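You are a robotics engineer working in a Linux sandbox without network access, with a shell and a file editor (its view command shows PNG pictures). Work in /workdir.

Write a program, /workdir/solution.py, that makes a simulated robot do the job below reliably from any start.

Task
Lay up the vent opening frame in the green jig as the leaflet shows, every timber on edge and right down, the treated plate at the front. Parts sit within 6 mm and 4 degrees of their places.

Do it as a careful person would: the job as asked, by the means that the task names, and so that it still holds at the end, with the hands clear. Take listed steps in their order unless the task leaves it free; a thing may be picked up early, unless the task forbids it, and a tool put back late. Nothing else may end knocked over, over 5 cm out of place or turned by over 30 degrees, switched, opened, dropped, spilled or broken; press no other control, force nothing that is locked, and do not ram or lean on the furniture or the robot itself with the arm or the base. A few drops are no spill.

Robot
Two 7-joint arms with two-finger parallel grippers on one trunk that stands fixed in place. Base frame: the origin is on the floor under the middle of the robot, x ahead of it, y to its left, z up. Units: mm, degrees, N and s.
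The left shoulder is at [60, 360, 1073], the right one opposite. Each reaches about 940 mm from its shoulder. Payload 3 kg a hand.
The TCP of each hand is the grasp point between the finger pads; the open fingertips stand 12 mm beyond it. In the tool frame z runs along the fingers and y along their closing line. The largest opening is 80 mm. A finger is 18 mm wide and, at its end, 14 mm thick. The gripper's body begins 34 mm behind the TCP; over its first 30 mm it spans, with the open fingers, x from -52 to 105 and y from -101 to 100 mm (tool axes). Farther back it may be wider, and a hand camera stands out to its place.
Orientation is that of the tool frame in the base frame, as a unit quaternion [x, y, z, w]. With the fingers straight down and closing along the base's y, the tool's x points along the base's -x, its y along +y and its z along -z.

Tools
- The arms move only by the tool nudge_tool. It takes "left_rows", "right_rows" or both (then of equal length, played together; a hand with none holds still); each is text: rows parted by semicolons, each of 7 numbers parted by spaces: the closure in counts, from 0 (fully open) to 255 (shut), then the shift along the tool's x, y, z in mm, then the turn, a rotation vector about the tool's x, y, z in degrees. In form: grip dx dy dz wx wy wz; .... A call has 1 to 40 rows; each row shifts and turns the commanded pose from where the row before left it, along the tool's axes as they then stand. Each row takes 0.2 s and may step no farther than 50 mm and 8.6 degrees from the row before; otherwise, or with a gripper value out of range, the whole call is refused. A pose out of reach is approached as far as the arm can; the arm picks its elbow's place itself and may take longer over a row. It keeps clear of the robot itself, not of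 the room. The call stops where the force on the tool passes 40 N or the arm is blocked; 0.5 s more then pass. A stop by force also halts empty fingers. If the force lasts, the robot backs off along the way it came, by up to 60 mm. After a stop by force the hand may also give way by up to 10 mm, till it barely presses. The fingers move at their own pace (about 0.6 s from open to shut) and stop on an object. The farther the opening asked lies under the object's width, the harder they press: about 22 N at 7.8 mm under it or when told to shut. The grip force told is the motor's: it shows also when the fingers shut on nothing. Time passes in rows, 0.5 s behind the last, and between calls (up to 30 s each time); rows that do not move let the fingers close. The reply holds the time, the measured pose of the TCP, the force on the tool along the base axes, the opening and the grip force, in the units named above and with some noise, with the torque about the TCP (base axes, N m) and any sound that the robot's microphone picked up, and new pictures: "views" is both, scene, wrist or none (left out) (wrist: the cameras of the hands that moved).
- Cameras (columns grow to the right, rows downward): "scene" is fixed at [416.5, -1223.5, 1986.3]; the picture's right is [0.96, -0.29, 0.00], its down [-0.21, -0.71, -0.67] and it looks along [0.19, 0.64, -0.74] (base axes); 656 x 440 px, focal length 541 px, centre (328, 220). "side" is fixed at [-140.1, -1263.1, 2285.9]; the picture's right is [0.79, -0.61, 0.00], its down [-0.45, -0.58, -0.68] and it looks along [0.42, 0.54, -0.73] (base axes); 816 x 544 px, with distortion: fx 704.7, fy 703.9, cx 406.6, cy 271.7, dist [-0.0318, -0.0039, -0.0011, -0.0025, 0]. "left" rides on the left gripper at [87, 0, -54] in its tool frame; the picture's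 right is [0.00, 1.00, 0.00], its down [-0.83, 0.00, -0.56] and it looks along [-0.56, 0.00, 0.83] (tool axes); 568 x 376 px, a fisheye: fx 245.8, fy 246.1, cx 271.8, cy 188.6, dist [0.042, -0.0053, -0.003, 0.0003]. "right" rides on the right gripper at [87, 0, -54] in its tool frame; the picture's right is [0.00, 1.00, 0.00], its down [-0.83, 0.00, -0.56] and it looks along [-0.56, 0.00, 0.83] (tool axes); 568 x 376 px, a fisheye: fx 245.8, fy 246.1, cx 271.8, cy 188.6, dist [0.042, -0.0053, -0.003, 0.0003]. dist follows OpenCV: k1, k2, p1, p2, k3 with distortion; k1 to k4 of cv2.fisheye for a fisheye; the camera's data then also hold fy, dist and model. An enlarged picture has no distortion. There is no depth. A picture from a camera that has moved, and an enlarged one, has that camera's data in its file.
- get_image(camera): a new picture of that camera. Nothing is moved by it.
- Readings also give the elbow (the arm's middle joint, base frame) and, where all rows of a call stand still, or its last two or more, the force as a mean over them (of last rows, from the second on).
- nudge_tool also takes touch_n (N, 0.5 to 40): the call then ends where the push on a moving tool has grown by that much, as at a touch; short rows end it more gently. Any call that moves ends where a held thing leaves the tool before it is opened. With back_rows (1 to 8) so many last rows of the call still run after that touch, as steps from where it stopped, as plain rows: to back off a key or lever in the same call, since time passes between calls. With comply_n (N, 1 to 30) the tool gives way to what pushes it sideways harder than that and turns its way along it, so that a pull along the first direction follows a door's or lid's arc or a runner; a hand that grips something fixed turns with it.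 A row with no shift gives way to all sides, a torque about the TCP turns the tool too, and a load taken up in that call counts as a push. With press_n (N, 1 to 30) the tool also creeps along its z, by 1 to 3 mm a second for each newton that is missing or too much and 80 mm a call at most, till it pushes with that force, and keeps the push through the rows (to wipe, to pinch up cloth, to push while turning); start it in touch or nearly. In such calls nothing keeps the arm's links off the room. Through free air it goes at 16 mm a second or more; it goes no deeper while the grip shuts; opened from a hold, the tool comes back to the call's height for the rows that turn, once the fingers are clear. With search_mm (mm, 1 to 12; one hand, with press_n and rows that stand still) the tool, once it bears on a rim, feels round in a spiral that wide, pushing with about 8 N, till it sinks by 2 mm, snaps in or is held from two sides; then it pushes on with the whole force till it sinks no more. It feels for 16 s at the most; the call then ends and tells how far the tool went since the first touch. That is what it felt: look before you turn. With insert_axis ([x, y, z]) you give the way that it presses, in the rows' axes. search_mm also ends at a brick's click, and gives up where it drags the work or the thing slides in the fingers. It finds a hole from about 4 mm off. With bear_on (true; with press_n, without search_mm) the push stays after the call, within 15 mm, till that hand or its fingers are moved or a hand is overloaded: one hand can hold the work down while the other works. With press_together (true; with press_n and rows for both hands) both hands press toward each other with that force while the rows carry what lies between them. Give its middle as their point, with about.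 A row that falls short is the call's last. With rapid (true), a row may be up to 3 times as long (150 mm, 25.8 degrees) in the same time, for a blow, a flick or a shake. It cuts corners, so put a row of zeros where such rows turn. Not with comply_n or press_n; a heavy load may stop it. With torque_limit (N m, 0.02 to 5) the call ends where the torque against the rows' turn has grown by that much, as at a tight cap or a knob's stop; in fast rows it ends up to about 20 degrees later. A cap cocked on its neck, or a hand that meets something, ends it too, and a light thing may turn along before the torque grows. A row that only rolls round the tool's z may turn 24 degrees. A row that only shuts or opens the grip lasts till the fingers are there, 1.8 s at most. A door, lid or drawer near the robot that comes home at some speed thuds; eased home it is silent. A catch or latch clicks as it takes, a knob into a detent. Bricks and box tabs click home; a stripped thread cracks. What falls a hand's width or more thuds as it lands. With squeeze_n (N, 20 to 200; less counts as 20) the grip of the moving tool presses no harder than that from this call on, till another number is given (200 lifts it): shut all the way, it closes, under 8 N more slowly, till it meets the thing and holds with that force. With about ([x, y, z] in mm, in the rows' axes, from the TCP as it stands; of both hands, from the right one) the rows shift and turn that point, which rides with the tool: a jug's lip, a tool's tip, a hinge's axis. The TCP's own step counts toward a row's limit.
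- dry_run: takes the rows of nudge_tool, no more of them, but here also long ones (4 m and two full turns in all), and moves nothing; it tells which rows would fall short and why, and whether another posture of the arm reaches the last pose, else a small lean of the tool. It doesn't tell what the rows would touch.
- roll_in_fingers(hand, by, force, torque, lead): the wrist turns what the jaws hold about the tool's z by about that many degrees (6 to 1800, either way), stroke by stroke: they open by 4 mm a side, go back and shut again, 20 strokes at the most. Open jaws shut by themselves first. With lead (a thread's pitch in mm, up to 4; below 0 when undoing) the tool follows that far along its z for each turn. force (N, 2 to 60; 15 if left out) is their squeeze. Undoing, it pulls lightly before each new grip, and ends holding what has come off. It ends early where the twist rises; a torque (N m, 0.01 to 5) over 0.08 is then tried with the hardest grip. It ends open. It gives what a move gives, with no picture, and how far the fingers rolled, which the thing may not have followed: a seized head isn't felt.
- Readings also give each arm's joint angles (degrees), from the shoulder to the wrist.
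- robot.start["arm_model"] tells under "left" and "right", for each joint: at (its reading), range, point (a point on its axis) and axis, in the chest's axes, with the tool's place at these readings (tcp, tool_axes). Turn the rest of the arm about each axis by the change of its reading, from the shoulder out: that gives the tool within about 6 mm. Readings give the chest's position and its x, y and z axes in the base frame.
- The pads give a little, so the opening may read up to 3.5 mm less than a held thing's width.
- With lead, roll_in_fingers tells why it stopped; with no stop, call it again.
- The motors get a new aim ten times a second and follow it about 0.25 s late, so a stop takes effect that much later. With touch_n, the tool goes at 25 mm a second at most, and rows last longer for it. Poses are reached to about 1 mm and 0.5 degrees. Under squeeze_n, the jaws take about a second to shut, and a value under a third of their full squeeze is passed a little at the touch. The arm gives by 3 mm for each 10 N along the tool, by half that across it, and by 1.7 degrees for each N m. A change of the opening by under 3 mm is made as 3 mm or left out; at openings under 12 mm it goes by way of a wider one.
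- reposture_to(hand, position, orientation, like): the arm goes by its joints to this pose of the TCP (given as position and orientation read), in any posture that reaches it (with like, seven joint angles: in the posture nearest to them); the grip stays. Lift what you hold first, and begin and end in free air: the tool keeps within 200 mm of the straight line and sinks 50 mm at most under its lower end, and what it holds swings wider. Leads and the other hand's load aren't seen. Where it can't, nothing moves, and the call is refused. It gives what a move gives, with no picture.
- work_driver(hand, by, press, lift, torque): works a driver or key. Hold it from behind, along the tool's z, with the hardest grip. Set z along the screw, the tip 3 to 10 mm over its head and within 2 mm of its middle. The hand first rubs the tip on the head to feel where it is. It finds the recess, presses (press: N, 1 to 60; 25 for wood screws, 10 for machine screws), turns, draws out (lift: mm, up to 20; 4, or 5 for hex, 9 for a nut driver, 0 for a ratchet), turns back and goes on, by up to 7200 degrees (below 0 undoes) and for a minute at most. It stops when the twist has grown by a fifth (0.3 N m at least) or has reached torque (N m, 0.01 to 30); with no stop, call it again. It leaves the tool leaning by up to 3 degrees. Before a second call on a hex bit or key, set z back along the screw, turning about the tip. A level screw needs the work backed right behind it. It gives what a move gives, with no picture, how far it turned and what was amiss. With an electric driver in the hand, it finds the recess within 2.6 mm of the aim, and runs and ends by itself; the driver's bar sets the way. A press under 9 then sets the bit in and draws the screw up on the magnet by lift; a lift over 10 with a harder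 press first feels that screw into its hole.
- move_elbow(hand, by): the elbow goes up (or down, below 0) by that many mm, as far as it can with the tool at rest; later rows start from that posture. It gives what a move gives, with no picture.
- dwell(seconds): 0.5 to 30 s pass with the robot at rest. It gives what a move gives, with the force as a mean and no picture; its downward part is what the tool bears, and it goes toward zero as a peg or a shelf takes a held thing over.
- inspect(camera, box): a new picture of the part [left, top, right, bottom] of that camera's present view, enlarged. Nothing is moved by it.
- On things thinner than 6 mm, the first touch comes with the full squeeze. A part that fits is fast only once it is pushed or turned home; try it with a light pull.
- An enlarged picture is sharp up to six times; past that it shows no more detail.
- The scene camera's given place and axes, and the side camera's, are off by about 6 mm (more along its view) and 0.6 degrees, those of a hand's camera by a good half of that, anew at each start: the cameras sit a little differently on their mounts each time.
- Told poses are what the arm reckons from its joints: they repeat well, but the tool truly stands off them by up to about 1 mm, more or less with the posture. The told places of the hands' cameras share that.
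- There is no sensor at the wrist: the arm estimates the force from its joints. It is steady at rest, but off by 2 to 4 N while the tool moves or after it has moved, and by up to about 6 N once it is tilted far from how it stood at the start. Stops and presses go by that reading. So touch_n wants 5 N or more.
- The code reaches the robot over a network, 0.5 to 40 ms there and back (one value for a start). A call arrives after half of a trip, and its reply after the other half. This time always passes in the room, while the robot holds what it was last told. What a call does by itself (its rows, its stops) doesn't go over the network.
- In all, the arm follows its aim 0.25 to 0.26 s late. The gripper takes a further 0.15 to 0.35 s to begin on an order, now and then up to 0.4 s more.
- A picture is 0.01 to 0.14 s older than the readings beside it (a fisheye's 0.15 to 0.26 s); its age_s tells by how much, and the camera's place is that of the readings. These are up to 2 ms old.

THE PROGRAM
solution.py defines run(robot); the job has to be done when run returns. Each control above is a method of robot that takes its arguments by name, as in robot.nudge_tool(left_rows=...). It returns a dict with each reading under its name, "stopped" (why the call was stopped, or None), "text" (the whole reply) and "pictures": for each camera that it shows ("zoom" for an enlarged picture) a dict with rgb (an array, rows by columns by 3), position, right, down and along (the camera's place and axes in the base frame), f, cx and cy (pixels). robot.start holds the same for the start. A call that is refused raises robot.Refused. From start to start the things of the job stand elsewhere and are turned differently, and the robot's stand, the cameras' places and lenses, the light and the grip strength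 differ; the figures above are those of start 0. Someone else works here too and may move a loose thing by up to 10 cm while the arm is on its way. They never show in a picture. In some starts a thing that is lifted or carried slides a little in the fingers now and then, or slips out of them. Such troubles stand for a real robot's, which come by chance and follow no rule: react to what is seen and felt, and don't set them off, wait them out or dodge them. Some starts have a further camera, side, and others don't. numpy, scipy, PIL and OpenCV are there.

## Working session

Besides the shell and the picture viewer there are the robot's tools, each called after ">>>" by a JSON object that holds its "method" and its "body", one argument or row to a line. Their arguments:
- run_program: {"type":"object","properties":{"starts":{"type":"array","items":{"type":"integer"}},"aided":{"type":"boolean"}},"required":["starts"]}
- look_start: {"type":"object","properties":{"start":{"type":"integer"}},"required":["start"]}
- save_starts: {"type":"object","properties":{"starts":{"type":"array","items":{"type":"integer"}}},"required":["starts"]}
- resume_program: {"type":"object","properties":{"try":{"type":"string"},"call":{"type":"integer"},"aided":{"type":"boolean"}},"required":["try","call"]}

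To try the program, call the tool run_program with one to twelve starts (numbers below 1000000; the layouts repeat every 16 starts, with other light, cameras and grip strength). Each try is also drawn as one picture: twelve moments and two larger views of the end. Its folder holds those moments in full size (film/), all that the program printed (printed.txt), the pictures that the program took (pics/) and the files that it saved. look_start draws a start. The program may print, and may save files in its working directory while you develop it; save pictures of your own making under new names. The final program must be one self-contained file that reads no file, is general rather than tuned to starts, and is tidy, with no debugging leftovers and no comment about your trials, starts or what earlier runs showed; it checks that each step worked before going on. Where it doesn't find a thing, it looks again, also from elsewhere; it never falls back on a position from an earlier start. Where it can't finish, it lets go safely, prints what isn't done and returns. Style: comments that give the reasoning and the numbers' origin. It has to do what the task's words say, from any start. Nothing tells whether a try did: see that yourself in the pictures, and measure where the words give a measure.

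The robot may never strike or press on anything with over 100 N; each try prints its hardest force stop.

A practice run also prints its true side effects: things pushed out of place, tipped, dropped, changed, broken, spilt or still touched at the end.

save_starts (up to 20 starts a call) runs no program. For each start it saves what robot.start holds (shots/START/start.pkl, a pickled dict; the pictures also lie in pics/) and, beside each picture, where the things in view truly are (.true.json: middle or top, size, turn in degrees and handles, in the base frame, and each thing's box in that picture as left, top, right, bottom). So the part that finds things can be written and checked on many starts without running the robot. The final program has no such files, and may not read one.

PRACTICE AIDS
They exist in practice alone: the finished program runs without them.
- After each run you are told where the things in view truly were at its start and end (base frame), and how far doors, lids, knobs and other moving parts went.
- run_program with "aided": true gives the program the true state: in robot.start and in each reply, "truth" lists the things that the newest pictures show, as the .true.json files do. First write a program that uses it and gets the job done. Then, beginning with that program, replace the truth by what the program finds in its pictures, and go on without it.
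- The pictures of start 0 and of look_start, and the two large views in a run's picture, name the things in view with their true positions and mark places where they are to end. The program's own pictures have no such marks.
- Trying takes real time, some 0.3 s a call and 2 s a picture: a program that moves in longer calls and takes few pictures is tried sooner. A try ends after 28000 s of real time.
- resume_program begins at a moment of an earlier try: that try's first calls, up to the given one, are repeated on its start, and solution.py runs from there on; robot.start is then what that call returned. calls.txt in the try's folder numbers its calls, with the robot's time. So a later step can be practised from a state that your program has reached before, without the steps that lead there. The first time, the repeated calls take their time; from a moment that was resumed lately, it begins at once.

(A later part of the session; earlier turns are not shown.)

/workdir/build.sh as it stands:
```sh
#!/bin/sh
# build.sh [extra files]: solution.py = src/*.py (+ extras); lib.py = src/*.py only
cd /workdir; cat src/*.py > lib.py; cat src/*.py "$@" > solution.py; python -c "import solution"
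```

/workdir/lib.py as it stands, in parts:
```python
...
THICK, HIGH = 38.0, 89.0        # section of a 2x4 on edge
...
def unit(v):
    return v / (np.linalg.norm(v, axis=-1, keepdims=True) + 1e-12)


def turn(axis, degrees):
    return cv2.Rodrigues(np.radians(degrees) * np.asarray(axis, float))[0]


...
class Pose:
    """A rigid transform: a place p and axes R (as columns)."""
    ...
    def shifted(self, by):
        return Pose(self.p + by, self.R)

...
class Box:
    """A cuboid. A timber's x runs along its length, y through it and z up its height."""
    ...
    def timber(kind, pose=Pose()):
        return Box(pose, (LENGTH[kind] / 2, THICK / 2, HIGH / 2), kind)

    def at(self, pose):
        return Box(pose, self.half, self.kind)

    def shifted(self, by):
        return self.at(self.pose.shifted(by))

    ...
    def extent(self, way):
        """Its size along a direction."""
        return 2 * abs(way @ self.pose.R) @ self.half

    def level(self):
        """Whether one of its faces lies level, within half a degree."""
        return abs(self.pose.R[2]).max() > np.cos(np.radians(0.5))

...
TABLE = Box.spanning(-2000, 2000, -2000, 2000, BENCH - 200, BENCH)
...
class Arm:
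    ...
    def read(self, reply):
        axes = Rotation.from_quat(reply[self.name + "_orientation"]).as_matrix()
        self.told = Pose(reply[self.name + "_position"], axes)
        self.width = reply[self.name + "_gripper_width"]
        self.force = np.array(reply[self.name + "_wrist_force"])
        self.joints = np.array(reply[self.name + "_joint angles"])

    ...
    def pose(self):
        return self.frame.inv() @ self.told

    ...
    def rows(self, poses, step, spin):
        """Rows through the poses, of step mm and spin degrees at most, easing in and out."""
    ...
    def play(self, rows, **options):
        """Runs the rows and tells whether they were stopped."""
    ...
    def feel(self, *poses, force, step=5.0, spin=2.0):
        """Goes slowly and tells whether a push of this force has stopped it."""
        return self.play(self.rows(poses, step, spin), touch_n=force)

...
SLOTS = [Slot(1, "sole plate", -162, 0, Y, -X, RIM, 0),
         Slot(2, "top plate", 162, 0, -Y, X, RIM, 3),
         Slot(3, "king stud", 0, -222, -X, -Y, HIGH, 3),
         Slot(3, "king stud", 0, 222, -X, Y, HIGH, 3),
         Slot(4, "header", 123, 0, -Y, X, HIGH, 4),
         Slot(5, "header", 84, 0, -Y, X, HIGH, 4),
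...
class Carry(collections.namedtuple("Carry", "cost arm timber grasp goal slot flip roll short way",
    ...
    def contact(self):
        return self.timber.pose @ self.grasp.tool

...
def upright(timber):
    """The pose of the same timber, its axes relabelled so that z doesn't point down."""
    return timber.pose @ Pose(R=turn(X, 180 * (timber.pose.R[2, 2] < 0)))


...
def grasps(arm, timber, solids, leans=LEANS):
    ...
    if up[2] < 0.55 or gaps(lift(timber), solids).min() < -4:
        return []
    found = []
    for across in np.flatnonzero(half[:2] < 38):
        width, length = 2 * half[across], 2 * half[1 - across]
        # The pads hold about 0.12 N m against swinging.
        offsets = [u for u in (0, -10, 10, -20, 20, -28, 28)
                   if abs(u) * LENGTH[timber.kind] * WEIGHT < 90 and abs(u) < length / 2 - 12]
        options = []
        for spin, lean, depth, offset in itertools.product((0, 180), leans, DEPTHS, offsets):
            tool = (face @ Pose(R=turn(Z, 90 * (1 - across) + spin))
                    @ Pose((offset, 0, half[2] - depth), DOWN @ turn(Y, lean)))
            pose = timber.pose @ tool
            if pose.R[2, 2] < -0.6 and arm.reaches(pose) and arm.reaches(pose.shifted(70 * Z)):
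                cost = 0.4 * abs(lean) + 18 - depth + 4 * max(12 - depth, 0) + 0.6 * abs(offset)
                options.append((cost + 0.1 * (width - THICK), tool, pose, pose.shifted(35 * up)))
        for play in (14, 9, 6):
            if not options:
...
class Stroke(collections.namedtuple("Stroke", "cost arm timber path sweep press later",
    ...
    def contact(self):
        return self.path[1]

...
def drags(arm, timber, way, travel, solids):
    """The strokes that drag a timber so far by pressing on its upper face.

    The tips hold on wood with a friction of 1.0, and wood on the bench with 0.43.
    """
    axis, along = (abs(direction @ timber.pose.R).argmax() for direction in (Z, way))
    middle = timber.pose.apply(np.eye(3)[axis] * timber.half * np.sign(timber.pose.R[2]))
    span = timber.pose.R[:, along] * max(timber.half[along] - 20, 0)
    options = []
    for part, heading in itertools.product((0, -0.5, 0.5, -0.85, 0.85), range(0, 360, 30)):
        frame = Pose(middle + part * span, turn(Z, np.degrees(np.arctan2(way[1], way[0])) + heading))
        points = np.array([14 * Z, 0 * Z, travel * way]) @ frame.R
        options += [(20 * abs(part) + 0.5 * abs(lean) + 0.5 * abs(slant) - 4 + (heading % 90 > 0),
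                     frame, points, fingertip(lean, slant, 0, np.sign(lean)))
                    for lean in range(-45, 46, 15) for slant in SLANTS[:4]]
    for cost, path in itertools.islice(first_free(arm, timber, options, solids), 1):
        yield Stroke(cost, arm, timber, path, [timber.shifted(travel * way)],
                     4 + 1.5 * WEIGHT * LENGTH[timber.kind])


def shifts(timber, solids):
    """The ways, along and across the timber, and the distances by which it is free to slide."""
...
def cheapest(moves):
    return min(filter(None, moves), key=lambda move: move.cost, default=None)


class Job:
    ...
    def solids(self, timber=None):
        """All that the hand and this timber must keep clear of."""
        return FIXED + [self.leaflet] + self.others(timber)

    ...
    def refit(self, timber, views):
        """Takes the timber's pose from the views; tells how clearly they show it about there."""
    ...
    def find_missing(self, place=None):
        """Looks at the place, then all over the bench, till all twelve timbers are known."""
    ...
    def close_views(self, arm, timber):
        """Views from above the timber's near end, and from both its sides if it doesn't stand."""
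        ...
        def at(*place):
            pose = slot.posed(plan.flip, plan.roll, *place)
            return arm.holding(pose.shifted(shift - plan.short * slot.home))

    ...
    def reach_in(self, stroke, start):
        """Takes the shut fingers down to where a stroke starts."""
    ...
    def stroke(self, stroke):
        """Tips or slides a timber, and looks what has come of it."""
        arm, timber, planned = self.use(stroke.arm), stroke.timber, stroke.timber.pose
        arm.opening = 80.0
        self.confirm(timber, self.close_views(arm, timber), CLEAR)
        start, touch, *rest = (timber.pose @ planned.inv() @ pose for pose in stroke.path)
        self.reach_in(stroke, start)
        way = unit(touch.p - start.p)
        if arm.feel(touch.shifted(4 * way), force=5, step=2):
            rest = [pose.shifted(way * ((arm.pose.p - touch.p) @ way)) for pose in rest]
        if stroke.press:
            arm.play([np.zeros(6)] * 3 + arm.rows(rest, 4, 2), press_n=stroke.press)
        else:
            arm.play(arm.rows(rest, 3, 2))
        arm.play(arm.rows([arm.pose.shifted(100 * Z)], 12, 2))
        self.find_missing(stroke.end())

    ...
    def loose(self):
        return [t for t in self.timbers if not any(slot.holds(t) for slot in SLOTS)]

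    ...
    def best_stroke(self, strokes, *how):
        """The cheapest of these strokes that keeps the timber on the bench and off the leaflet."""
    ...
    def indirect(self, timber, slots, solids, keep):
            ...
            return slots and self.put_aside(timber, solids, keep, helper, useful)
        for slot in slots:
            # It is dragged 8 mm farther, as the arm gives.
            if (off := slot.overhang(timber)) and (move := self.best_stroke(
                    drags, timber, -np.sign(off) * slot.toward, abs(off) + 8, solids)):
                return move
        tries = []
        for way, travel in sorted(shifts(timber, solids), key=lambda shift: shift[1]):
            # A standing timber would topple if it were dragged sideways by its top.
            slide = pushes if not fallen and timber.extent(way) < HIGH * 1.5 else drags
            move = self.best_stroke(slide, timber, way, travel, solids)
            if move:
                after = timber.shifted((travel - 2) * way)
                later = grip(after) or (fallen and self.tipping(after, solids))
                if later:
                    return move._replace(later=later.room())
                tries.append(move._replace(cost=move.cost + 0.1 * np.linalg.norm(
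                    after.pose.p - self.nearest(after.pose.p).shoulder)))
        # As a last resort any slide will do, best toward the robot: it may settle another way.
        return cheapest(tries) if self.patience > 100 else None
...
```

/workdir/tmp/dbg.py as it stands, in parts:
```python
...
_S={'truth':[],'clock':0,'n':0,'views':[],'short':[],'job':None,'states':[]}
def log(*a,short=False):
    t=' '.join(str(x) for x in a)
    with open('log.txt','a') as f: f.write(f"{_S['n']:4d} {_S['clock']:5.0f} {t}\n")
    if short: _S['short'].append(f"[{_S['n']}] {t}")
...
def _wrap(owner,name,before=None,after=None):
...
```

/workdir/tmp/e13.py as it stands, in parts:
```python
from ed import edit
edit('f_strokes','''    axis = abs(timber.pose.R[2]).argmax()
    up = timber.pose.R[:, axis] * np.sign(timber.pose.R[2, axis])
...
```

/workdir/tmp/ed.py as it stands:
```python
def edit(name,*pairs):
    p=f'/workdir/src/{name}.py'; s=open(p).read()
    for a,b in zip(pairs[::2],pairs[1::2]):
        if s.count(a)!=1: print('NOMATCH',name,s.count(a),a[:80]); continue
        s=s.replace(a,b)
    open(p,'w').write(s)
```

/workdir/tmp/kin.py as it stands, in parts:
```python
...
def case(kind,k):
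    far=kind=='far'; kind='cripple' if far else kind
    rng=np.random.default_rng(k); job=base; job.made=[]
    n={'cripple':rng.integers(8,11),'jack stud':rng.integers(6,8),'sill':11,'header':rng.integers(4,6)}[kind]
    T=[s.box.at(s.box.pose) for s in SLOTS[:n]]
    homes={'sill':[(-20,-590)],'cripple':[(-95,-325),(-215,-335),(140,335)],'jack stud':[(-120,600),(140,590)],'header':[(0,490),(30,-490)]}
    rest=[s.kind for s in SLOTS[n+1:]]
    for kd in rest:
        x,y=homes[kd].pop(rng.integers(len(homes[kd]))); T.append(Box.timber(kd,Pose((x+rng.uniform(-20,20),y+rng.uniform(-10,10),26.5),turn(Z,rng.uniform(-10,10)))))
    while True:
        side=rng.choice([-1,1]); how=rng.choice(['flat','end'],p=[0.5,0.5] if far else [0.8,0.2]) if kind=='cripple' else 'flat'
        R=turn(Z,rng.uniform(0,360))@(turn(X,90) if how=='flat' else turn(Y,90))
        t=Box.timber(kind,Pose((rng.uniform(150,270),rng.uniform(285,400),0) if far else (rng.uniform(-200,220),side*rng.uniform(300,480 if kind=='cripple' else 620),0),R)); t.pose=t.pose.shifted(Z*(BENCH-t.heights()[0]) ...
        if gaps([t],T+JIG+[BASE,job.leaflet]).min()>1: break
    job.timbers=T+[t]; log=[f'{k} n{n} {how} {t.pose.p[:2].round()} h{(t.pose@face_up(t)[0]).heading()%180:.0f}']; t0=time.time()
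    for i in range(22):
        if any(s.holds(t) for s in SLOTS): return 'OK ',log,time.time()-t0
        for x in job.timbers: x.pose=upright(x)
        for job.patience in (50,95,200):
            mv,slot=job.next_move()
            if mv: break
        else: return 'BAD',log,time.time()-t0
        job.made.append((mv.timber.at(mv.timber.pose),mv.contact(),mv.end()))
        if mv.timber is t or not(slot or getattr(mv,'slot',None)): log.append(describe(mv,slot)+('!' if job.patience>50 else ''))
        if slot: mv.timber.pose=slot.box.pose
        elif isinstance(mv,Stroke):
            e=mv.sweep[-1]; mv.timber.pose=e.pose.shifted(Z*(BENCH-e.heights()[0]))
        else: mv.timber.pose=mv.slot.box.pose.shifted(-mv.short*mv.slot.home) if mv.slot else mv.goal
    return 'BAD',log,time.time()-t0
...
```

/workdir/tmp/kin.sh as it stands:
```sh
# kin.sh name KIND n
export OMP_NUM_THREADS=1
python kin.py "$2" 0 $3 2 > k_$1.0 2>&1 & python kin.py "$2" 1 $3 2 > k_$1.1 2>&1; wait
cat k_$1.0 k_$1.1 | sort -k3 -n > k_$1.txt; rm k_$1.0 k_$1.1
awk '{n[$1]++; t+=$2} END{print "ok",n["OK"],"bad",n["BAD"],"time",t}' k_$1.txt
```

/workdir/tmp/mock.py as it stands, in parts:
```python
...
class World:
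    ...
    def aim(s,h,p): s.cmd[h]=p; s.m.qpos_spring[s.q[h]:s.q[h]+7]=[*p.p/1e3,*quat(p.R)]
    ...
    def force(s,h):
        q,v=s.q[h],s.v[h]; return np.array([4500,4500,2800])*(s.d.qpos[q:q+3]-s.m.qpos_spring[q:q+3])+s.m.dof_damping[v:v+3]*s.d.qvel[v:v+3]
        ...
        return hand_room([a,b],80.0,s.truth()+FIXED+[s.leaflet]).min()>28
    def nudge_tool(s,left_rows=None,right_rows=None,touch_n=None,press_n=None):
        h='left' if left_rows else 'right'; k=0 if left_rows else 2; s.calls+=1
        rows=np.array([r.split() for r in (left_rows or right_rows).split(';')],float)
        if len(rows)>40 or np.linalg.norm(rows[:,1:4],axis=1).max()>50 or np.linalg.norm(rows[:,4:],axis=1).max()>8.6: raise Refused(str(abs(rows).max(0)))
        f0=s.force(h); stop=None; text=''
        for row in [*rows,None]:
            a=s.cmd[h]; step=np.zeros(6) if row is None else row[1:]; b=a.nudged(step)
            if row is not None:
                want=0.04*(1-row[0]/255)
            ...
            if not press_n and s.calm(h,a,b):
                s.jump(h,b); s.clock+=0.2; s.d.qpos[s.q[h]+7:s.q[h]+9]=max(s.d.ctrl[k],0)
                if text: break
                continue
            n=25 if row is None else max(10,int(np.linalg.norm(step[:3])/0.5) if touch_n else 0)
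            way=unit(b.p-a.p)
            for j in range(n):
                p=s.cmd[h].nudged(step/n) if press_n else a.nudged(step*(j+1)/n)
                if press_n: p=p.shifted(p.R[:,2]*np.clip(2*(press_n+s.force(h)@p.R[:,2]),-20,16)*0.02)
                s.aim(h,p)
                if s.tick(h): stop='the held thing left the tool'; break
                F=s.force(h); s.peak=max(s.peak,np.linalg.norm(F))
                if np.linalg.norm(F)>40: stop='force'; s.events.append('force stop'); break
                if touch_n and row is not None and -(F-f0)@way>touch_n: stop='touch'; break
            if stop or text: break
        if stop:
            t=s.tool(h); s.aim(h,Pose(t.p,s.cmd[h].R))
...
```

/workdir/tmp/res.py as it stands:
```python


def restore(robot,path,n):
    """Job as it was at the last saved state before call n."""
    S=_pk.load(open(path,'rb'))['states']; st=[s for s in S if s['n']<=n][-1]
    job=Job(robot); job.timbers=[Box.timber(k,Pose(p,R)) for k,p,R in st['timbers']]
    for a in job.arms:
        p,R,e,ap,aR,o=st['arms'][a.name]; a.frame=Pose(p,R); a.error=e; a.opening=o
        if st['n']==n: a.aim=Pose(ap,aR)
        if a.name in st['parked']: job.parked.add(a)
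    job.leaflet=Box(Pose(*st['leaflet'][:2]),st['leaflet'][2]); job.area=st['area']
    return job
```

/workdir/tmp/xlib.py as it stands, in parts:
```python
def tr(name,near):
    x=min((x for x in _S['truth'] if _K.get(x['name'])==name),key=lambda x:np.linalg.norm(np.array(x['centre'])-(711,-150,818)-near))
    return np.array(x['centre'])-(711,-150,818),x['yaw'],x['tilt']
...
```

```bash
cd /workdir; cat tmp/dbg.py; cat tmp/xlib.py | head -70; cat tmp/x.py; cat tmp/lg.sh; tail -3 runs/060_start427/calls.txt; ls runs | tail -3
```

```text
# ======== development wrapper (not part of the solution)
import pickle as _pk, time as _tm, sys as _sys, traceback as _tb
np.set_printoptions(suppress=True, linewidth=220, precision=1)
_K={'treated sole plate':'sole plate','top plate':'top plate','king stud':'king stud','header piece':'header','jack stud':'jack stud','cripple block':'cripple','rough sill':'sill'}
_S={'truth':[],'clock':0,'n':0,'views':[],'short':[],'job':None,'states':[]}
def log(*a,short=False):
    t=' '.join(str(x) for x in a)
    with open('log.txt','a') as f: f.write(f"{_S['n']:4d} {_S['clock']:5.0f} {t}\n")
    if short: _S['short'].append(f"[{_S['n']}] {t}")
class _Proxy:
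    def __init__(s,r): s._r=r; s.start=r.start; s.Refused=r.Refused; _S['truth']=r.start.get('truth',[])
    def __getattr__(s,name):
        def call(**k):
            _S['n']+=1
            r=getattr(s._r,name)(**k)
            if r.get('truth'): _S['truth']=r['truth']
            _S['clock']=r.get('clock',_S['clock']); _S['reply']=r
            for h in('left','right'):
                j=r.get(h+'_joint angles')
                if j is not None and (h+'_rows' in k or k.get('hand')==h):
                    w=max(abs(j[0]),abs(j[2]),abs(j[4]))
                    if abs(w-_S.get(h,0))>20 and max(w,_S.get(h,0))>70 or name=='reposture_to': log('   joints',name[:5],h,np.round(j),np.round(r[h+'_position']))
                    if abs(w-_S.get(h,0))>20: _S[h]=w
            if r.get('stopped'): log('   stop:',r['stopped'][:110], np.array(r.get('left_wrist_force' if 'left_rows' in k else 'right_wrist_force')))
            if 'out of reach' in r.get('text',''): log('   SHORT',[l for l in r['text'].split('\n') if 'out of reach' in l][0][-90:],short=True)
            snd=[l for l in r.get('text','').split('\n') if 'thud' in l or 'sound' in l.lower()]
            if snd: log('   sound:',snd[0][:100])
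            return r
        return call
def _true(t):
    c=[x for x in _S['truth'] if _K.get(x['name'])==t.kind]
    if not c: return ''
    x=min(c,key=lambda x:np.linalg.norm(np.array(x['centre'])-(710,-150,818)-t.pose.p))
    d=t.pose.p-(np.array(x['centre'])-(710,-150,818))
    return f"err {d} yaw {(t.pose.heading()-x['yaw']+90)%180-90:.1f} truetilt {x['tilt']}"
def _show(t): return f"{t.kind} {t.pose.p} h{t.pose.heading():.1f} t{t.tilt():.1f} {_true(t)}"
def _wrap(owner,name,before=None,after=None):
    f=getattr(owner,name) if not isinstance(owner,dict) else owner[name]
    def g(*a,**k):
        if before: before(*a,**k)
        r=f(*a,**k)
        if after: after(r,*a,**k)
        return r
    if isinstance(owner,dict): owner[name]=g
    else: setattr(owner,name,g)
def _view(r,self,picture,tcp,opening,frame=Pose(),error=np.zeros(6)):
    st=[f.name for f in _tb.extract_stack() if f.name not in('g','<listcomp>','<genexpr>')]
    _S['views'].append(dict(n=_S['n'],meta={k:v for k,v in picture.items() if k!='rgb'},tcp=np.array(tcp),opening=opening,frame=(frame.p,frame.R),error=np.array(error),stack=st[-7:-1],truth=_S['truth']))
_wrap(View,'__init__',after=_view)
def _state(job):
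    _S['states'].append(dict(n=_S['n'],timbers=[(t.kind,t.pose.p,t.pose.R) for t in job.timbers],truth=_S['truth'],arms={a.name:(a.frame.p,a.frame.R,a.error,a.aim.p,a.aim.R,a.opening) for a in job.arms},leaflet=job.leaflet and (job.leaflet.pose.p,job.leaflet.pose.R,job.leaflet.half),area=job.area,parked=[a.name for a in job.parked]))
_wrap(Job,'__init__',after=lambda r,j,*a:_S.update(job=j))
_wrap(Job,'advance',before=_state)
_wrap(Job,'calibrate',after=lambda r,j,a:log('cal',a.name,a.frame.p,round(a.frame.heading(),2),a.error))
_wrap(Job,'survey',after=lambda r,j,a:[log('  seen',_show(t)) for t in j.timbers if t.pose.p[1]*a.side>0])
_wrap(globals(),'find_leaflet',after=lambda r,*a:log('leaflet',(r.pose@Pose((-30,0,0))).apply([(0,210,-148),(0,-210,-148)])[:,:2].round().tolist()))
def _pick(j,p):
    g=p.grasp.tool; M=g.R if g.R[1,1]>0 else turn(Z,180)@g.R
    log(f"PICK {p.arm.name} {_show(p.timber)} d{44.5-g.p[2]:.0f} L{turn_of(DOWN@M)[1]:.0f} u{g.p[0]:.0f} o{p.grasp.opening:.0f} r{p.roll} -> {'slot' if p.slot else 'bench'} {p.goal.p}")
_wrap(Job,'pick',before=_pick)
def _kind(m): return 'drag' if m.press else 'push' if len(m.path)==3 else 'lever' if len(m.path)>9 else 'rake'
_wrap(Job,'stroke',before=lambda j,m:log(f"STROKE {m.arm.name} {_kind(m)} cost {m.cost:.0f} {_show(m.timber)} from {m.path[1].p} to {m.path[-1].p}"))
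_wrap(Job,'push_home',before=lambda j,m,s:log(f"HOME {m.arm.name} {_show(m.timber)}"))
# forced drops: the fingers open at a chance moment of a carry
def _carry(j,p):
    _S['drop']=None
    if _S['drops']>0 and _S['rng'].random()<_S['chance'].get(p.timber.kind,_S['chance']['']):
        a,b=p.timber.pose.p,p.goal.p; _S['drop']=(p.arm,np.linalg.norm((a-b)[:2])*_S['rng'].uniform(*_S.get('span',(0.02,0.8))),b); _S['drops']-=1
_wrap(Job,'carry',before=_carry,after=lambda *a:_S.update(drop=None))
_play=Arm.play
def _dropping(arm,rows,**k):
    d=_S.get('drop')
    if d and d[0] is arm and arm.held:
        aim=arm.aim
        for i,row in enumerate(rows):
            aim=aim.nudged(row)
            if np.linalg.norm(((arm.frame.inv()@aim@arm.held.pose).p-d[2])[:2])<d[1]:
                _S['drop']=None; text=arm.words(rows[:i+4])[arm.name+'_rows'].split('; ')[-40:]
                if i+4>40: _play(arm,rows[:i-36]); text=arm.words(rows[i-36:i+4])[arm.name+'_rows'].split('; '); rows=rows[i-36:]; i=36
                c=round(255*(1-min(arm.width+12,80)/80))
                text=[t if n<max(i-2,0) else str(c)+t[3:] for n,t in enumerate(text)]
                arm.read(arm.robot.nudge_tool(**{arm.name+'_rows':'; '.join(text)})); arm.aim=Pose(arm.told.p,arm.told.R)
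                place,arm.held=arm.carried().pose.p,None
                raise Mishap('FORCED drop',place)
    return _play(arm,rows,**k)
Arm.play=_dropping
# a timber that is believed to be elsewhere stands for one that has been moved
def _moved(j,p):
    if _S['moves']>0 and _S['rng'].random()<0.2 and p.timber.tilt()<1 and p.timber.pose.p[2]<30:
        for _ in range(50):
            by=np.append(_S['rng'].uniform(-1,1,2),0)*_S['rng'].choice([20,70]); t=p.timber.shifted(by)
            if gaps([t],JIG+j.others(p.timber)).min()>3: log('FAKE move',by,short=True); p.timber.pose=t.pose; _S['moves']-=1; return
_wrap(Job,'pick',before=_moved)
_S.update(drops=0,moves=0,chance={'':0.35})
_wrap(Arm,'take',after=lambda r,a,t:log('  took',a.width,_S['reply'].get(a.name+'_finger_force'),_show(a.carried())))
_wrap(globals(),'in_fingers',after=lambda r,h,v,*a:log(f"  hold slide {(h.pose.p-r[0].pose.p)@h.pose.R[:,2]:.1f} swing {turn_of(r[0].pose.R@h.pose.R.T)[1]:.1f} score {r[1]:.2f}"))
_wrap(Arm,'feel',after=lambda r,a,*p,**k:log('  feel',r,'tcp',a.pose.p,'F',a.force,_show(a.carried()) if a.held else ''))
def _refine(r,t,v,b=(),spans=None,free=None,most=16):
    who=_sys._getframe(2).f_code.co_name
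    if who=='measure': log('  exam',_show(r[0]),f'clarity {r[1]:.2f}')
    if who=='refit' and (len(v)<5 or r[1]<0.3): log('  fit',len(v),_show(r[0]),f'clarity {r[1]:.2f}')
_wrap(globals(),'refine',after=_refine)
_wrap(Job,'rescan',before=lambda j,p:(_state(j),log('RESCAN',p,j.missing())),after=lambda r,j,p:([log('  loose',_show(t)) for t in j.loose() if not t.level() or t.tilt()>1 or t.pose.p[2]>28 or not any(k==t.kind and np.linalg.norm(p-t.pose.p)<3 for k,p,R in _S['states'][-1]['timbers'])],log('  missing',j.missing())))
_wrap(Mishap,'__init__',before=lambda m,why,place:log('MISHAP',why,np.round(place),short=True))
_wrap(Stuck,'__init__',before=lambda m,*a:log('STUCK',*a,short=True))
_run=run
def run(robot):
    t0=_tm.time(); _S['rng']=np.random.default_rng(int(abs(robot.start['left_position'][0])*100)+_S.get('seed',0))
    try: _run(_Proxy(robot))
    except Exception: log('CRASH',_tb.format_exc()[-900:],short=True)
    _state(_S['job'])
    _pk.dump({k:_S[k] for k in('views','states')},open('dbg.pkl','wb'))
    log('END',f"{_tm.time()-t0:.0f}s real, {len(_S['views'])} views, open {len(_S['job'].open_slots())}",short=True)
    print('\n'.join(_S['short'][-8:]))

def tr(name,near):
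    x=min((x for x in _S['truth'] if _K.get(x['name'])==name),key=lambda x:np.linalg.norm(np.array(x['centre'])-(711,-150,818)-near))
    return np.array(x['centre'])-(711,-150,818),x['yaw'],x['tilt']
def raw(arm,rows,**k):
    r=arm.robot.nudge_tool(**arm.words(rows),**k); arm.read(r)
    for row in rows: arm.aim=arm.aim.nudged(row)
    if r['stopped']: arm.aim=Pose(arm.told.p,arm.aim.R)
    return r['stopped']
def line(arm,by,n): return [[*(np.array(by,float)@arm.aim.R/n),0,0,0]]*n
def locate(job,arm,t):
    p,yaw,tilt=tr(t.kind,t.pose.p); flat=45<tilt<135
    t.pose=Pose(p,turn(Z,yaw)@turn(X,90*flat)); arm.opening=80
    job.refit(t,[arm.look(t.pose.p+(-60,s*50,240),t.corners(),job.height()) for s in(-1,1)])
    return flat
def topple(job,arm,t,way):
    n=np.cross(Z,t.pose.R[:,0]); n*=np.sign(n@way); arm.opening=0
    a=Pose(t.pose.p-n*27+Z*34,np.array([n,np.cross(Z,n),Z]).T)@fingertip(0,0,0,1)
    arm.travel(a,job.height()); arm.play(arm.rows([a.shifted(n*55)],6,2)); arm.move(a.shifted(n*30+Z*80))
def rake(job,arm,t,way,press,slant=8,lean=8,ov=10,arc=((9,2.6,.7),(33,6.4,.3),(64,7.4,0)),steps=False,speed=3):
    s=max((Section(t,side) for side in(-1,1)),key=lambda s:s.frame.R[:,0]@way)
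    touch=np.array([-ov,0,THICK]); A=[turn(Y,a)@Z*(THICK-i-k*press) for a,i,k in arc]
    P=[touch+14*Z,touch,touch-press*Z,*A,np.array((THICK+5,0,A[-1][2]+3))]
    tip=fingertip(lean,slant,0,-1); start,tch,*rest=[s.frame@tip.shifted(p) for p in P]
    arm.opening=0; arm.travel(start,job.height()); off=None
    if arm.feel(tch.shifted(-4*Z),force=5,step=2): off=(arm.pose.p-tch.p)[2]; rest=[p.shifted(Z*off) for p in rest]
    rows=arm.rows(rest,speed,2); b=tr(t.kind,t.pose.p); F=[]; out=s.frame.R[:,0]
    for i in range(0,len(rows),2 if steps else 40):
        st=raw(arm,rows[i:i+(2 if steps else 40)]); n=tr(t.kind,t.pose.p); q=s.frame.local(arm.pose.p)-tip.p
        F.append(f"({q[0]:.0f},{q[2]:.0f}) {-arm.force@out:.0f}/{arm.force[2]:.0f} r{abs(90-n[2])} u{(n[0]-b[0])@out:.0f}"+(' STOP' if st else ''))
        if st: break
    arm.play(arm.rows([arm.pose.shifted(100*Z)],12,2)); n=tr(t.kind,t.pose.p)
    print(t.kind,'press',press,'slant',slant,'off',off and round(off,1),'->','UP' if abs(n[2]-90)>80 else 'no',round((n[0]-b[0])@out),' | '.join(F) if steps or st else '')

def do(job,st,steps=False):
    """Executes a stroke as Job.stroke does, without the looks."""
    arm=st.arm; t=st.timber; start,touch,*rest=st.path; b=tr(t.kind,t.pose.p)
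    job.reach_in(st,start); way=unit(touch.p-start.p); off=None
    if arm.feel(touch.shifted(4*way),force=5,step=2):
        off=(arm.pose.p-touch.p)@way; rest=[p.shifted(way*off) for p in rest]
    F=[]
    if st.press: stop=arm.play([np.zeros(6)]*3+arm.rows(rest,4,2),press_n=st.press)
    else:
        rows=arm.rows(rest,3,2)
        for i in range(0,len(rows),2 if steps else 40):
            stop=raw(arm,rows[i:i+(2 if steps else 40)]); n=tr(t.kind,t.pose.p); q=arm.pose.p-touch.p
            F.append(f"({np.hypot(*q[:2]):.0f},{q[2]:.0f}) {np.hypot(*arm.force[:2]):.0f}/{arm.force[2]:.0f} r{abs(90-n[2])}"+(' STOP' if stop else ''))
            if stop: break
    arm.play(arm.rows([arm.pose.shifted(100*Z)],12,2)); n=tr(t.kind,t.pose.p)
    print(t.kind,_kind(st),f'cost {st.cost:.0f} off',off and round(off,1),'->','UP' if abs(n[2]-90)>80 else f'tilt {n[2]}',np.round(n[0]-b[0]),' | '.join(F) if steps or stop else '')
def rakes_toward(job,arm,t,way):
    s=max((Section(t,side) for side in(-1,1)),key=lambda s:s.frame.R[:,0]@way)
    return [Stroke(c,arm,t,p,s.sweep()) for c,p in itertools.islice(first_free(arm,t,s.rakes(0),job.solids(t)),4)]
def bring(job,arm,t,pose):
    for g in grasps(arm,t,job.solids(t))[:1]:
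        goal=min((pose,pose@Pose(R=turn(Z,180))),key=lambda p:np.linalg.norm(p.R-t.pose.R))
        plan=Carry(0,arm,t,g,goal); job.pick(plan); job.carry(plan); job.set_down(plan); return job.timbers[-1]
def rake3(job,arm,t,way,pts,ov=7,slant=8,lean=8,extra=3.1,steps=0,speed=3,y=0,tag=''):
    s=max((Section(t,side) for side in(-1,1)),key=lambda s:s.frame.R[:,0]@way)
    press=extra+1.2*WEIGHT*LENGTH[t.kind]; k=THICK/38
    touch=np.array([-ov,y,THICK]); P=[touch+14*Z,touch,touch-press*Z]+[np.array([x*k,y,z*k-part*press]) for x,z,part in pts]+[np.array((THICK+5,y,15*k))]
    tip=fingertip(lean,slant,0,-1); start,tch,*rest=[s.frame@tip.shifted(p) for p in P]
    arm.opening=0; arm.travel(start,job.height()); off=None
    if arm.feel(tch.shifted(-4*Z),force=5,step=2): off=(arm.pose.p-tch.p)[2]; rest=[p.shifted(Z*off) for p in rest]
    rows=arm.rows(rest,speed,2); b=tr(t.kind,t.pose.p); F=[]; out=s.frame.R[:,0]
    for i in range(0,len(rows),steps or 40):
        st=raw(arm,rows[i:i+(steps or 40)]); n=tr(t.kind,t.pose.p); q=s.frame.local(arm.pose.p)-tip.p
        if steps and q[0]<30 or st: F.append(f"({q[0]:.0f},{q[2]:.0f}) {-arm.force@out:.0f}/{arm.force[2]:.0f} r{abs(90-n[2])} u{(n[0]-b[0])@out:.0f}"+(' STOP' if st else ''))
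        if st: break
    arm.play(arm.rows([arm.pose.shifted(100*Z)],12,2)); n=tr(t.kind,t.pose.p); up=abs(n[2]-90)>80
_S.update(drops=4,moves=0,span=(0.5,1.0),chance={'':0.0,'header':0.15,'jack stud':0.3,'cripple':0.3,'sill':0.7}); MOVES=55
# lg.sh RUN from to: compact log
grep -E "${4:-STROKE|MISHAP|loose|PICK|HOME|missing \['|stop:|STUCK}" runs/$1/log.txt | awk -v a=$2 -v b=$3 '$1>=a && $1<=b' | sed -E 's/^ *([0-9]+) +[0-9]+ +/\1 /; /STROKE|PICK/s/err \[[^]]*\] yaw [-0-9.]+ truetilt [0-9]+//; s/([0-9])\.[0-9]?([] ])/\1\2/g; s/  +/ /g; s/\[ /[/g; s/ \]/]/g' | cut -c1-150
546 1004.7 s nudge_tool
547 1008.4 s nudge_tool
548 1009.1 s nudge_tool
060_start433
060_start434
060_start435
```

```bash
cd /workdir; cat > tmp/x.py <<'E'
Job.work=lambda job:None
E
./build.sh tmp/dbg.py tmp/x.py
```

```text
(no output)
```

>>> {"method": "run_program", "body": {
  "starts": [427],
  "aided": true
}}

```text
start 427: the program ran to its end; ended at 146 s after 91 calls; force stops 0; side effects: none; picture: runs/061_start427/film.png
truly, at the start (base frame, mm): treated sole plate middle [694.0, 262.0, 844.0], turned -2.0 degrees; top plate middle [775.0, -552.0, 844.0], turned 2.0 degrees; king stud middle [635.0, 190.0, 844.0], turned 0.0 degrees; king stud middle [823.0, -470.0, 844.0], turned -1.0 degrees; header piece middle [652.0, 335.0, 844.0], turned 0.0 degrees; header piece middle [822.0, -637.0, 844.0], turned 3.0 degrees; jack stud middle [608.0, 409.0, 844.0], turned -3.0 degrees; jack stud middle [844.0, 455.0, 844.0], turned 9.0 degrees; cripple block middle [847.0, 171.0, 844.0], turned -13.0 degrees; cripple block middle [593.0, -463.0, 844.0], turned 1.0 degrees; cripple block middle [482.0, -466.0, 844.0], turned 0.0 degrees; rough sill middle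 [685.0, -742.0, 844.0], turned 9.0 degrees
truly, at the end (base frame, mm): treated sole plate middle [694.0, 262.0, 844.0], turned -2.0 degrees; top plate middle [775.0, -552.0, 844.0], turned 2.0 degrees; king stud middle [635.0, 190.0, 844.0], turned 0.0 degrees; king stud middle [823.0, -470.0, 844.0], turned -1.0 degrees; header piece middle [652.0, 335.0, 844.0], turned 0.0 degrees; header piece middle [822.0, -637.0, 844.0], turned 3.0 degrees; jack stud middle [608.0, 409.0, 844.0], turned -3.0 degrees; jack stud middle [844.0, 455.0, 844.0], turned 9.0 degrees; cripple block middle [847.0, 171.0, 844.0], turned -13.0 degrees; cripple block middle [593.0, -463.0, 844.0], turned 1.0 degrees; cripple block middle [482.0, -466.0, 844.0], turned 0.0 degrees; rough sill middle [685.0, -742.0, 844.0], turned 9.0 degrees
Not in place: sole plate, top plate, king stud, king stud, header, header, jack stud, jack stud, cripple, cripple, cripple, sill
[91] END 97s real, 25 views, open 12
```

```bash
cd /workdir; cat > tmp/x.py <<'E'
def _ready(job):
    old=restore(job.arms[0].robot,'/workdir/runs/061_start427/dbg.pkl',9999); _S['job']=job
    for a,b in zip(job.arms,old.arms): a.frame,a.error=b.frame,b.error; job.parked.add(a)
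    job.leaflet,job.area=old.leaflet,old.area
    job.timbers=[s.box.at(s.box.pose) for s in SLOTS[:10]]+[t for t in old.timbers if t.kind=='sill']
    job.find_missing(np.array([170.,320,100]))
Job.get_ready=_ready
def _st(j,m): log('   tool lean',round(np.degrees(np.arccos(-m.contact().R[2,2]))),'press',m.press)
_wrap(Job,'stroke',before=_st)
E
./build.sh tmp/dbg.py tmp/res.py tmp/x.py
```

```text
(no output)
```

>>> {"method": "resume_program", "body": {
  "try": "060_start427",
  "call": 548,
  "aided": true
}}

```text
start 427: the program ran to its end; ended at 1535 s after 330 calls; force stops 0; side effects: none; picture: runs/062_start427/film.png
truly, at the start (base frame, mm): treated sole plate middle [694.0, 262.0, 844.0], turned -2.0 degrees; top plate middle [775.0, -552.0, 844.0], turned 2.0 degrees; king stud middle [635.0, 190.0, 844.0], turned 0.0 degrees; king stud middle [823.0, -470.0, 844.0], turned -1.0 degrees; header piece middle [652.0, 335.0, 844.0], turned 0.0 degrees; header piece middle [822.0, -637.0, 844.0], turned 3.0 degrees; jack stud middle [608.0, 409.0, 844.0], turned -3.0 degrees; jack stud middle [844.0, 455.0, 844.0], turned 9.0 degrees; cripple block middle [847.0, 171.0, 844.0], turned -13.0 degrees; cripple block middle [593.0, -463.0, 844.0], turned 1.0 degrees; cripple block middle [482.0, -466.0, 844.0], turned 0.0 degrees; rough sill middle [685.0, -742.0, 844.0], turned 9.0 degrees
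truly, at the end (base frame, mm): treated sole plate middle [548.0, -149.0, 862.0], turned 90.0 degrees; top plate middle [872.0, -150.0, 862.0], turned 90.0 degrees; king stud middle [711.0, 73.0, 862.0], turned 0.0 degrees; king stud middle [711.0, -372.0, 862.0], turned 0.0 degrees; header piece middle [796.0, -150.0, 862.0], turned 90.0 degrees; header piece middle [834.0, -150.0, 862.0], turned 90.0 degrees; jack stud middle [673.0, 33.0, 862.0], turned 0.0 degrees; jack stud middle [670.0, -334.0, 862.0], turned 0.0 degrees; cripple block middle [603.0, -150.0, 862.0], turned 0.0 degrees; cripple block middle [603.0, -296.0, 862.0], turned -1.0 degrees; cripple block middle [602.0, -5.0, 862.0], turned 0.0 degrees; rough sill middle [660.0, -150.0, 862.0], turned 90.0 degrees
Looking again, as a timber slipped from the fingers
The frame is laid up.
[251] MISHAP a timber slipped from the fingers [-84. 400.  69.]
[330] END 360s real, 69 views, open 0
```

```bash
cd /workdir; sh tmp/lg.sh 062_start427 0 999 "STROKE|MISHAP|loose|PICK|HOME|stop:|STUCK|lean|feel"
```

```text
17 loose cripple [220 304 17] h161 t89 err [-0 -0 0] yaw -82 truetilt 90
17 tool lean 47 press 5.617
17 STROKE left drag cost 26 cripple [220 304 17] h161 t89 from [211 297 69] to [220 315 69]
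32 feel False tcp [211 297 84] F [0 -0 -1] 
33 stop: stopped in row 11 (left hand): the force on the tool changed by as much as was asked; the commanded pose now l [-1 -0 0]
33 feel True tcp [211 297 69] F [-1 -0 0] 
57 loose cripple [226 303 17] h161 t89 err [-0 -0 0] yaw -82 truetilt 90
57 tool lean 47 press 5.617
57 STROKE left drag cost 41 cripple [226 303 17] h161 t89 from [217 296 69] to [177 317 69]
72 feel False tcp [216 296 84] F [0 0 -0] 
73 stop: stopped in row 11 (left hand): the force on the tool changed by as much as was asked; the commanded pose now l [-0 -0 -0]
73 feel True tcp [216 297 69] F [-0 -0 -0] 
97 loose cripple [197 313 17] h-169 t89 err [-0 -0 0] yaw -80 truetilt 90
97 tool lean 31 press 5.617
97 STROKE left drag cost 32 cripple [197 313 17] h-169 t89 from [192 301 69] to [202 319 69]
111 feel False tcp [192 301 82] F [-0 -0 -1] 
112 stop: stopped in row 11 (left hand): the force on the tool changed by as much as was asked; the commanded pose now l [-0 -0 0]
112 feel True tcp [193 301 68] F [-0 -0 0] 
136 loose cripple [200 312 17] h-169 t89 err [0 0 0] yaw -51 truetilt 90
136 tool lean 34 press 5.617
136 STROKE left drag cost 33 cripple [200 312 17] h-169 t89 from [200 302 70] to [221 342 70]
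150 feel False tcp [199 301 84] F [1 -0 -0] 
151 stop: stopped in row 11 (left hand): the force on the tool changed by as much as was asked; the commanded pose now l [0 -1 -0]
151 feel True tcp [199 301 69] F [0 -1 -0] 
175 loose cripple [203 311 17] h-169 t89 err [-0 0 0] yaw -52 truetilt 90
175 tool lean 31 press 5.617
175 STROKE left drag cost 32 cripple [203 311 17] h-169 t89 from [198 300 69] to [127 336 69]
189 feel False tcp [197 299 82] F [-1 -0 -0] 
190 stop: stopped in row 11 (left hand): the force on the tool changed by as much as was asked; the commanded pose now l [-1 0 -0]
190 feel True tcp [197 299 68] F [-1 0 -0] 
210 loose cripple [134 343 17] h-116 t90 err [-1 -0 -0] yaw -42 truetilt 90
210 PICK left cripple [134 343 17] h-116 t90 d44 L-110 u23 o52 r0 -> bench [-108 397 17]
225 feel False tcp [134 343 40] F [0 -0 1] 
230 stop: stopped in row 9 (left hand): the force on the tool changed by as much as was asked; the commanded pose now li [-0 -0 1]
230 feel True tcp [-108 397 40] F [-0 -0 1] cripple [-108 397 17] h-94 t90 err [-1 0 0] yaw 82 truetilt 90
232 PICK left cripple [-108 397 17] h0 t90 d24 L-45 u17 o52 r0 -> bench [-108 397 26]
248 feel False tcp [-88 397 33] F [-1 -1 0] 
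251 stop: stopped in row 20 (left hand): the held thing left the tool; the commanded pose is now the measured one [-2 -1 -0]
251 MISHAP a timber slipped from the fingers [-84 400 69]
272 loose cripple [-97 436 26] h-61 t0 err [-0 -0 0] yaw 0 truetilt 0
272 PICK left cripple [-97 436 26] h-61 t0 d18 L0 u0 o52 r0 -> slot [-103 0 162]
281 feel False tcp [-98 436 53] F [-0 -0 1] 
286 feel False tcp [-107 0 141] F [-1 -1 -0] cripple [-107 0 114] h-0 t0 err [-2 -0 -0] yaw -0 truetilt 0
287 feel False tcp [-107 0 71] F [-1 -0 1] cripple [-107 0 44] h-0 t0 err [-2 -0 -0] yaw -0 truetilt 0
296 PICK right sill [-27 -592 26] h9 t0 d12 L0 u0 o52 r0 -> slot [-48 1 174]
307 feel False tcp [-27 -592 58] F [-0 0 0] 
317 feel False tcp [-52 -0 145] F [-0 0 -6] sill [-52 0 113] h89 t0 err [-0 -1 -0] yaw -0 truetilt 0
320 feel False tcp [-53 -0 104] F [0 1 -4] sill [-53 -0 72] h90 t0 err [-1 -0 0] yaw 0 truetilt 0
```

```bash
cd /workdir; cat > tmp/x.py <<'E'
def _ready(job):
    old=restore(job.arms[0].robot,'/workdir/runs/061_start427/dbg.pkl',9999); _S['job']=job
    for a,b in zip(job.arms,old.arms): a.frame,a.error=b.frame,b.error; job.parked.add(a)
    job.leaflet,job.area=old.leaflet,old.area
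    job.timbers=[s.box.at(s.box.pose) for s in SLOTS[:10]]+[t for t in old.timbers if t.kind=='sill']
    job.find_missing(np.array([170.,320,100]))
Job.get_ready=_ready
def dr(job,mode,sign,travel,across=False):
    t=[t for t in job.loose() if t.kind=='cripple'][0]; arm=job.arms[1]; t.pose=upright(t)
    ways=[w for w,_ in shifts(t,[TABLE])]
    way=max(ways,key=lambda w:sign*(w@(unit(np.array([.3,1,0])) if across else unit(np.array([-1,.3,0])))))
    st=cheapest(drags(arm,t,way,travel,job.solids(t)))
    if not st: print(mode,sign,travel,'none'); return
    start,touch,*rest=st.path; b=tr(t.kind,t.pose.p); f0=None
    job.reach_in(st,start); f0=arm.force.copy(); w=unit(touch.p-start.p); off=None
    if arm.feel(touch.shifted(4*w),force=5,step=2):
        off=(arm.pose.p-touch.p)@w; rest=[p.shifted(w*off) for p in rest]
    try:
        if mode=='pos':
            arm.play(arm.rows([arm.pose.shifted(-4*Z)]+[p.shifted(-4*Z) for p in rest],4,2))
        elif mode=='axis':
            arm.play([np.zeros(6)]*3+arm.rows(rest,4,2),press_n=st.press,insert_axis=list(-arm.aim.R[2]))
        else: arm.play([np.zeros(6)]*3+arm.rows(rest,4,2),press_n=st.press)
    except arm.robot.Refused as e: print('REFUSED',e)
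    F=arm.force.copy(); e=arm.pose.p-touch.p
    arm.play(arm.rows([arm.pose.shifted(100*Z)],12,2)); n=tr(t.kind,t.pose.p); d=n[0]-b[0]
    print(mode,'across' if across else 'along',sign*travel,'lean',round(np.degrees(np.arccos(-touch.R[2,2]))),'off',off and round(off,1),'f0',f0,'F',F,'tcp',e.round(),'moved',round(d@way),round(d@np.cross(Z,way)),'z',n[0][2])
    t.pose=t.pose.shifted(d); arm.opening=80
    if not job.refit(t,job.close_views(arm,t)): job.find_missing(t.pose.p)
def _work(job):
    for mode in ('pos','axis'):
        dr(job,mode,1,20); dr(job,mode,-1,20); dr(job,mode,1,45); dr(job,mode,-1,35)
    dr(job,'pos',1,20,True); dr(job,'pos',1,45,True); dr(job,'axis',1,20,True)
Job.work=_work
E
./build.sh tmp/dbg.py tmp/res.py tmp/xlib.py tmp/x.py
```

```text
(no output)
```

>>> {"method": "resume_program", "body": {
  "try": "060_start427",
  "call": 548,
  "aided": true
}}

```text
start 427: the program ran to its end; ended at 1344 s after 208 calls; force stops 0; side effects: none; picture: runs/063_start427/film.png
truly, at the start (base frame, mm): treated sole plate middle [694.0, 262.0, 844.0], turned -2.0 degrees; top plate middle [775.0, -552.0, 844.0], turned 2.0 degrees; king stud middle [635.0, 190.0, 844.0], turned 0.0 degrees; king stud middle [823.0, -470.0, 844.0], turned -1.0 degrees; header piece middle [652.0, 335.0, 844.0], turned 0.0 degrees; header piece middle [822.0, -637.0, 844.0], turned 3.0 degrees; jack stud middle [608.0, 409.0, 844.0], turned -3.0 degrees; jack stud middle [844.0, 455.0, 844.0], turned 9.0 degrees; cripple block middle [847.0, 171.0, 844.0], turned -13.0 degrees; cripple block middle [593.0, -463.0, 844.0], turned 1.0 degrees; cripple block middle [482.0, -466.0, 844.0], turned 0.0 degrees; rough sill middle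 [685.0, -742.0, 844.0], turned 9.0 degrees
truly, at the end (base frame, mm): treated sole plate middle [548.0, -149.0, 862.0], turned 90.0 degrees; top plate middle [872.0, -150.0, 862.0], turned 90.0 degrees; king stud middle [711.0, 73.0, 862.0], turned 0.0 degrees; king stud middle [711.0, -372.0, 862.0], turned 0.0 degrees; header piece middle [796.0, -150.0, 862.0], turned 90.0 degrees; header piece middle [834.0, -150.0, 862.0], turned 90.0 degrees; jack stud middle [673.0, 33.0, 862.0], turned 0.0 degrees; jack stud middle [670.0, -334.0, 862.0], turned 0.0 degrees; cripple block middle [914.0, 169.0, 835.0], turned -104.0 degrees; cripple block middle [603.0, -296.0, 862.0], turned -1.0 degrees; cripple block middle [602.0, -6.0, 862.0], turned 0.0 degrees; rough sill middle [685.0, -742.0, 844.0], turned 9.0 degrees
pos along 20 lean 47 off 0.5 f0 [ 0.9 -0.6 -1.9] F [ 2.3 -2.1  5.1] tcp [-17.  10.  -1.] moved 20 -2 z 17.0
pos along -20 lean 47 off 0.4 f0 [-0.3 -0.3 -0.8] F [-3.2  1.8  4.6] tcp [18. -8. -0.] moved 19 2 z 17.0
pos along 45 lean 47 off 0.4 f0 [ 1.3 -1.8 -1.1] F [ 3.2 -1.2  3.8] tcp [-38.  21.  -0.] moved 44 -1 z 17.0
pos along -35 lean 34 off 0.5 f0 [0.5 1.  0.2] F [-1.2 -0.4  5.6] tcp [ 31. -15.  -0.] moved 34 2 z 17.0
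axis along 20 lean 34 off 0.3 f0 [ 1.2 -1.  -0.5] F [ 3.1 -2.6  5.8] tcp [-17.   8.  -1.] moved 18 2 z 17.0
axis along -20 lean 34 off 0.6 f0 [ 0.9 -1.2 -0.8] F [-5.5  1.7  6. ] tcp [18. -8. -1.] moved 18 0 z 17.0
axis along 45 lean 34 off 0.5 f0 [-0.5 -1.7 -0.9] F [ 3.8 -2.2  4.5] tcp [-39.  20.  -0.] moved 47 -1 z 17.0
axis along -35 lean 31 off None f0 [-1.2 -0.3  0.6] F [-2.7  0.5  5.5] tcp [ 32. -16.  -1.] moved 35 1 z 17.0
pos across 20 lean 31 off 0.3 f0 [-0.4 -1.2  0. ] F [-1.6 -2.3  6.7] tcp [ 9. 16.  0.] moved -1 0 z 17.0
pos across 45 lean 34 off 0.4 f0 [ 0.5 -0.4 -0.3] F [-0.5 -1.1  4. ] tcp [20. 40. -1.] moved 0 0 z 17.0
axis across 20 lean 31 off 0.4 f0 [-0.6 -0.5 -0.9] F [-1.7 -2.1  4.5] tcp [ 9. 17.  0.] moved -2 -1 z 17.0
Not in place: cripple, sill
[208] END 209s real, 38 views, open 2
```

```bash
cd /workdir/tmp; cat > e14.py <<'E'
from ed import edit
edit('g_job','''            arm.play([np.zeros(6)] * 3 + arm.rows(rest, 4, 2), press_n=stroke.press)
''','''            arm.play([np.zeros(6)] * 3 + arm.rows(rest, 4, 2), press_n=stroke.press,
                     insert_axis=(-Z @ arm.aim.R).tolist())
''',
'''            # A standing timber would topple if it were dragged sideways by its top.
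            slide = pushes if not fallen and timber.extent(way) < HIGH * 1.5 else drags
            move = self.best_stroke(slide, timber, way, travel, solids)
''','''            # What is tall for its width may topple, or only rock, if it is dragged by its top.
            width = timber.extent(way) / timber.extent(Z) if timber.level() or not fallen else 2
            move = (width < 1.2 and self.best_stroke(pushes, timber, way, travel, solids)
                    or width > 0.7 and self.best_stroke(drags, timber, way, travel, solids))
''')
edit('f_strokes','''        frame = Pose(middle + part * span, turn(Z, np.degrees(np.arctan2(way[1], way[0])) + heading))
''','''        frame = Pose(middle + part * span, turn(Z, bearing + heading))
''','''    options = []
    for part, heading in itertools.product((0, -0.5''','''    bearing = np.degrees(np.arctan2(way[1], way[0]))
    options = []
    for part, heading in itertools.product((0, -0.5''')
s=open('mock.py').read()
s=s.replace("touch_n=None,press_n=None):","touch_n=None,press_n=None,insert_axis=(0,0,1)):")
s=s.replace("if press_n: p=p.shifted(p.R[:,2]*np.clip(2*(press_n+s.force(h)@p.R[:,2]),-20,16)*0.02)","if press_n: ax=p.R@insert_axis; p=p.shifted(ax*np.clip(2*(press_n+s.force(h)@ax),-20,16)*0.02)")
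open('mock.py','w').write(s)
s=open('kin.py').read()
s=s.replace("far=kind=='far'; kind=","stand=kind=='stand'; far=kind=='far' or stand; kind=")
s=s.replace("        t=Box.timber(kind,Pose((rng.uniform(150","        if stand: R=turn(Z,rng.uniform(-40,40)); how='stand'\n        t=Box.timber(kind,Pose((rng.uniform(150")
open('kin.py','w').write(s)
E
python e14.py; cd ..; ./build.sh; cd tmp; time sh kin.sh far2 far 60; grep BAD k_far2.txt | cut -c1-200; sh kin.sh st2 stand 40; grep "BAD\|drag\|push" k_st2.txt | cut -c1-200
```

```text
Still running in the background as job /tmp/bash_jobs.1000/572bd6ee9bea (pid 19539).
```

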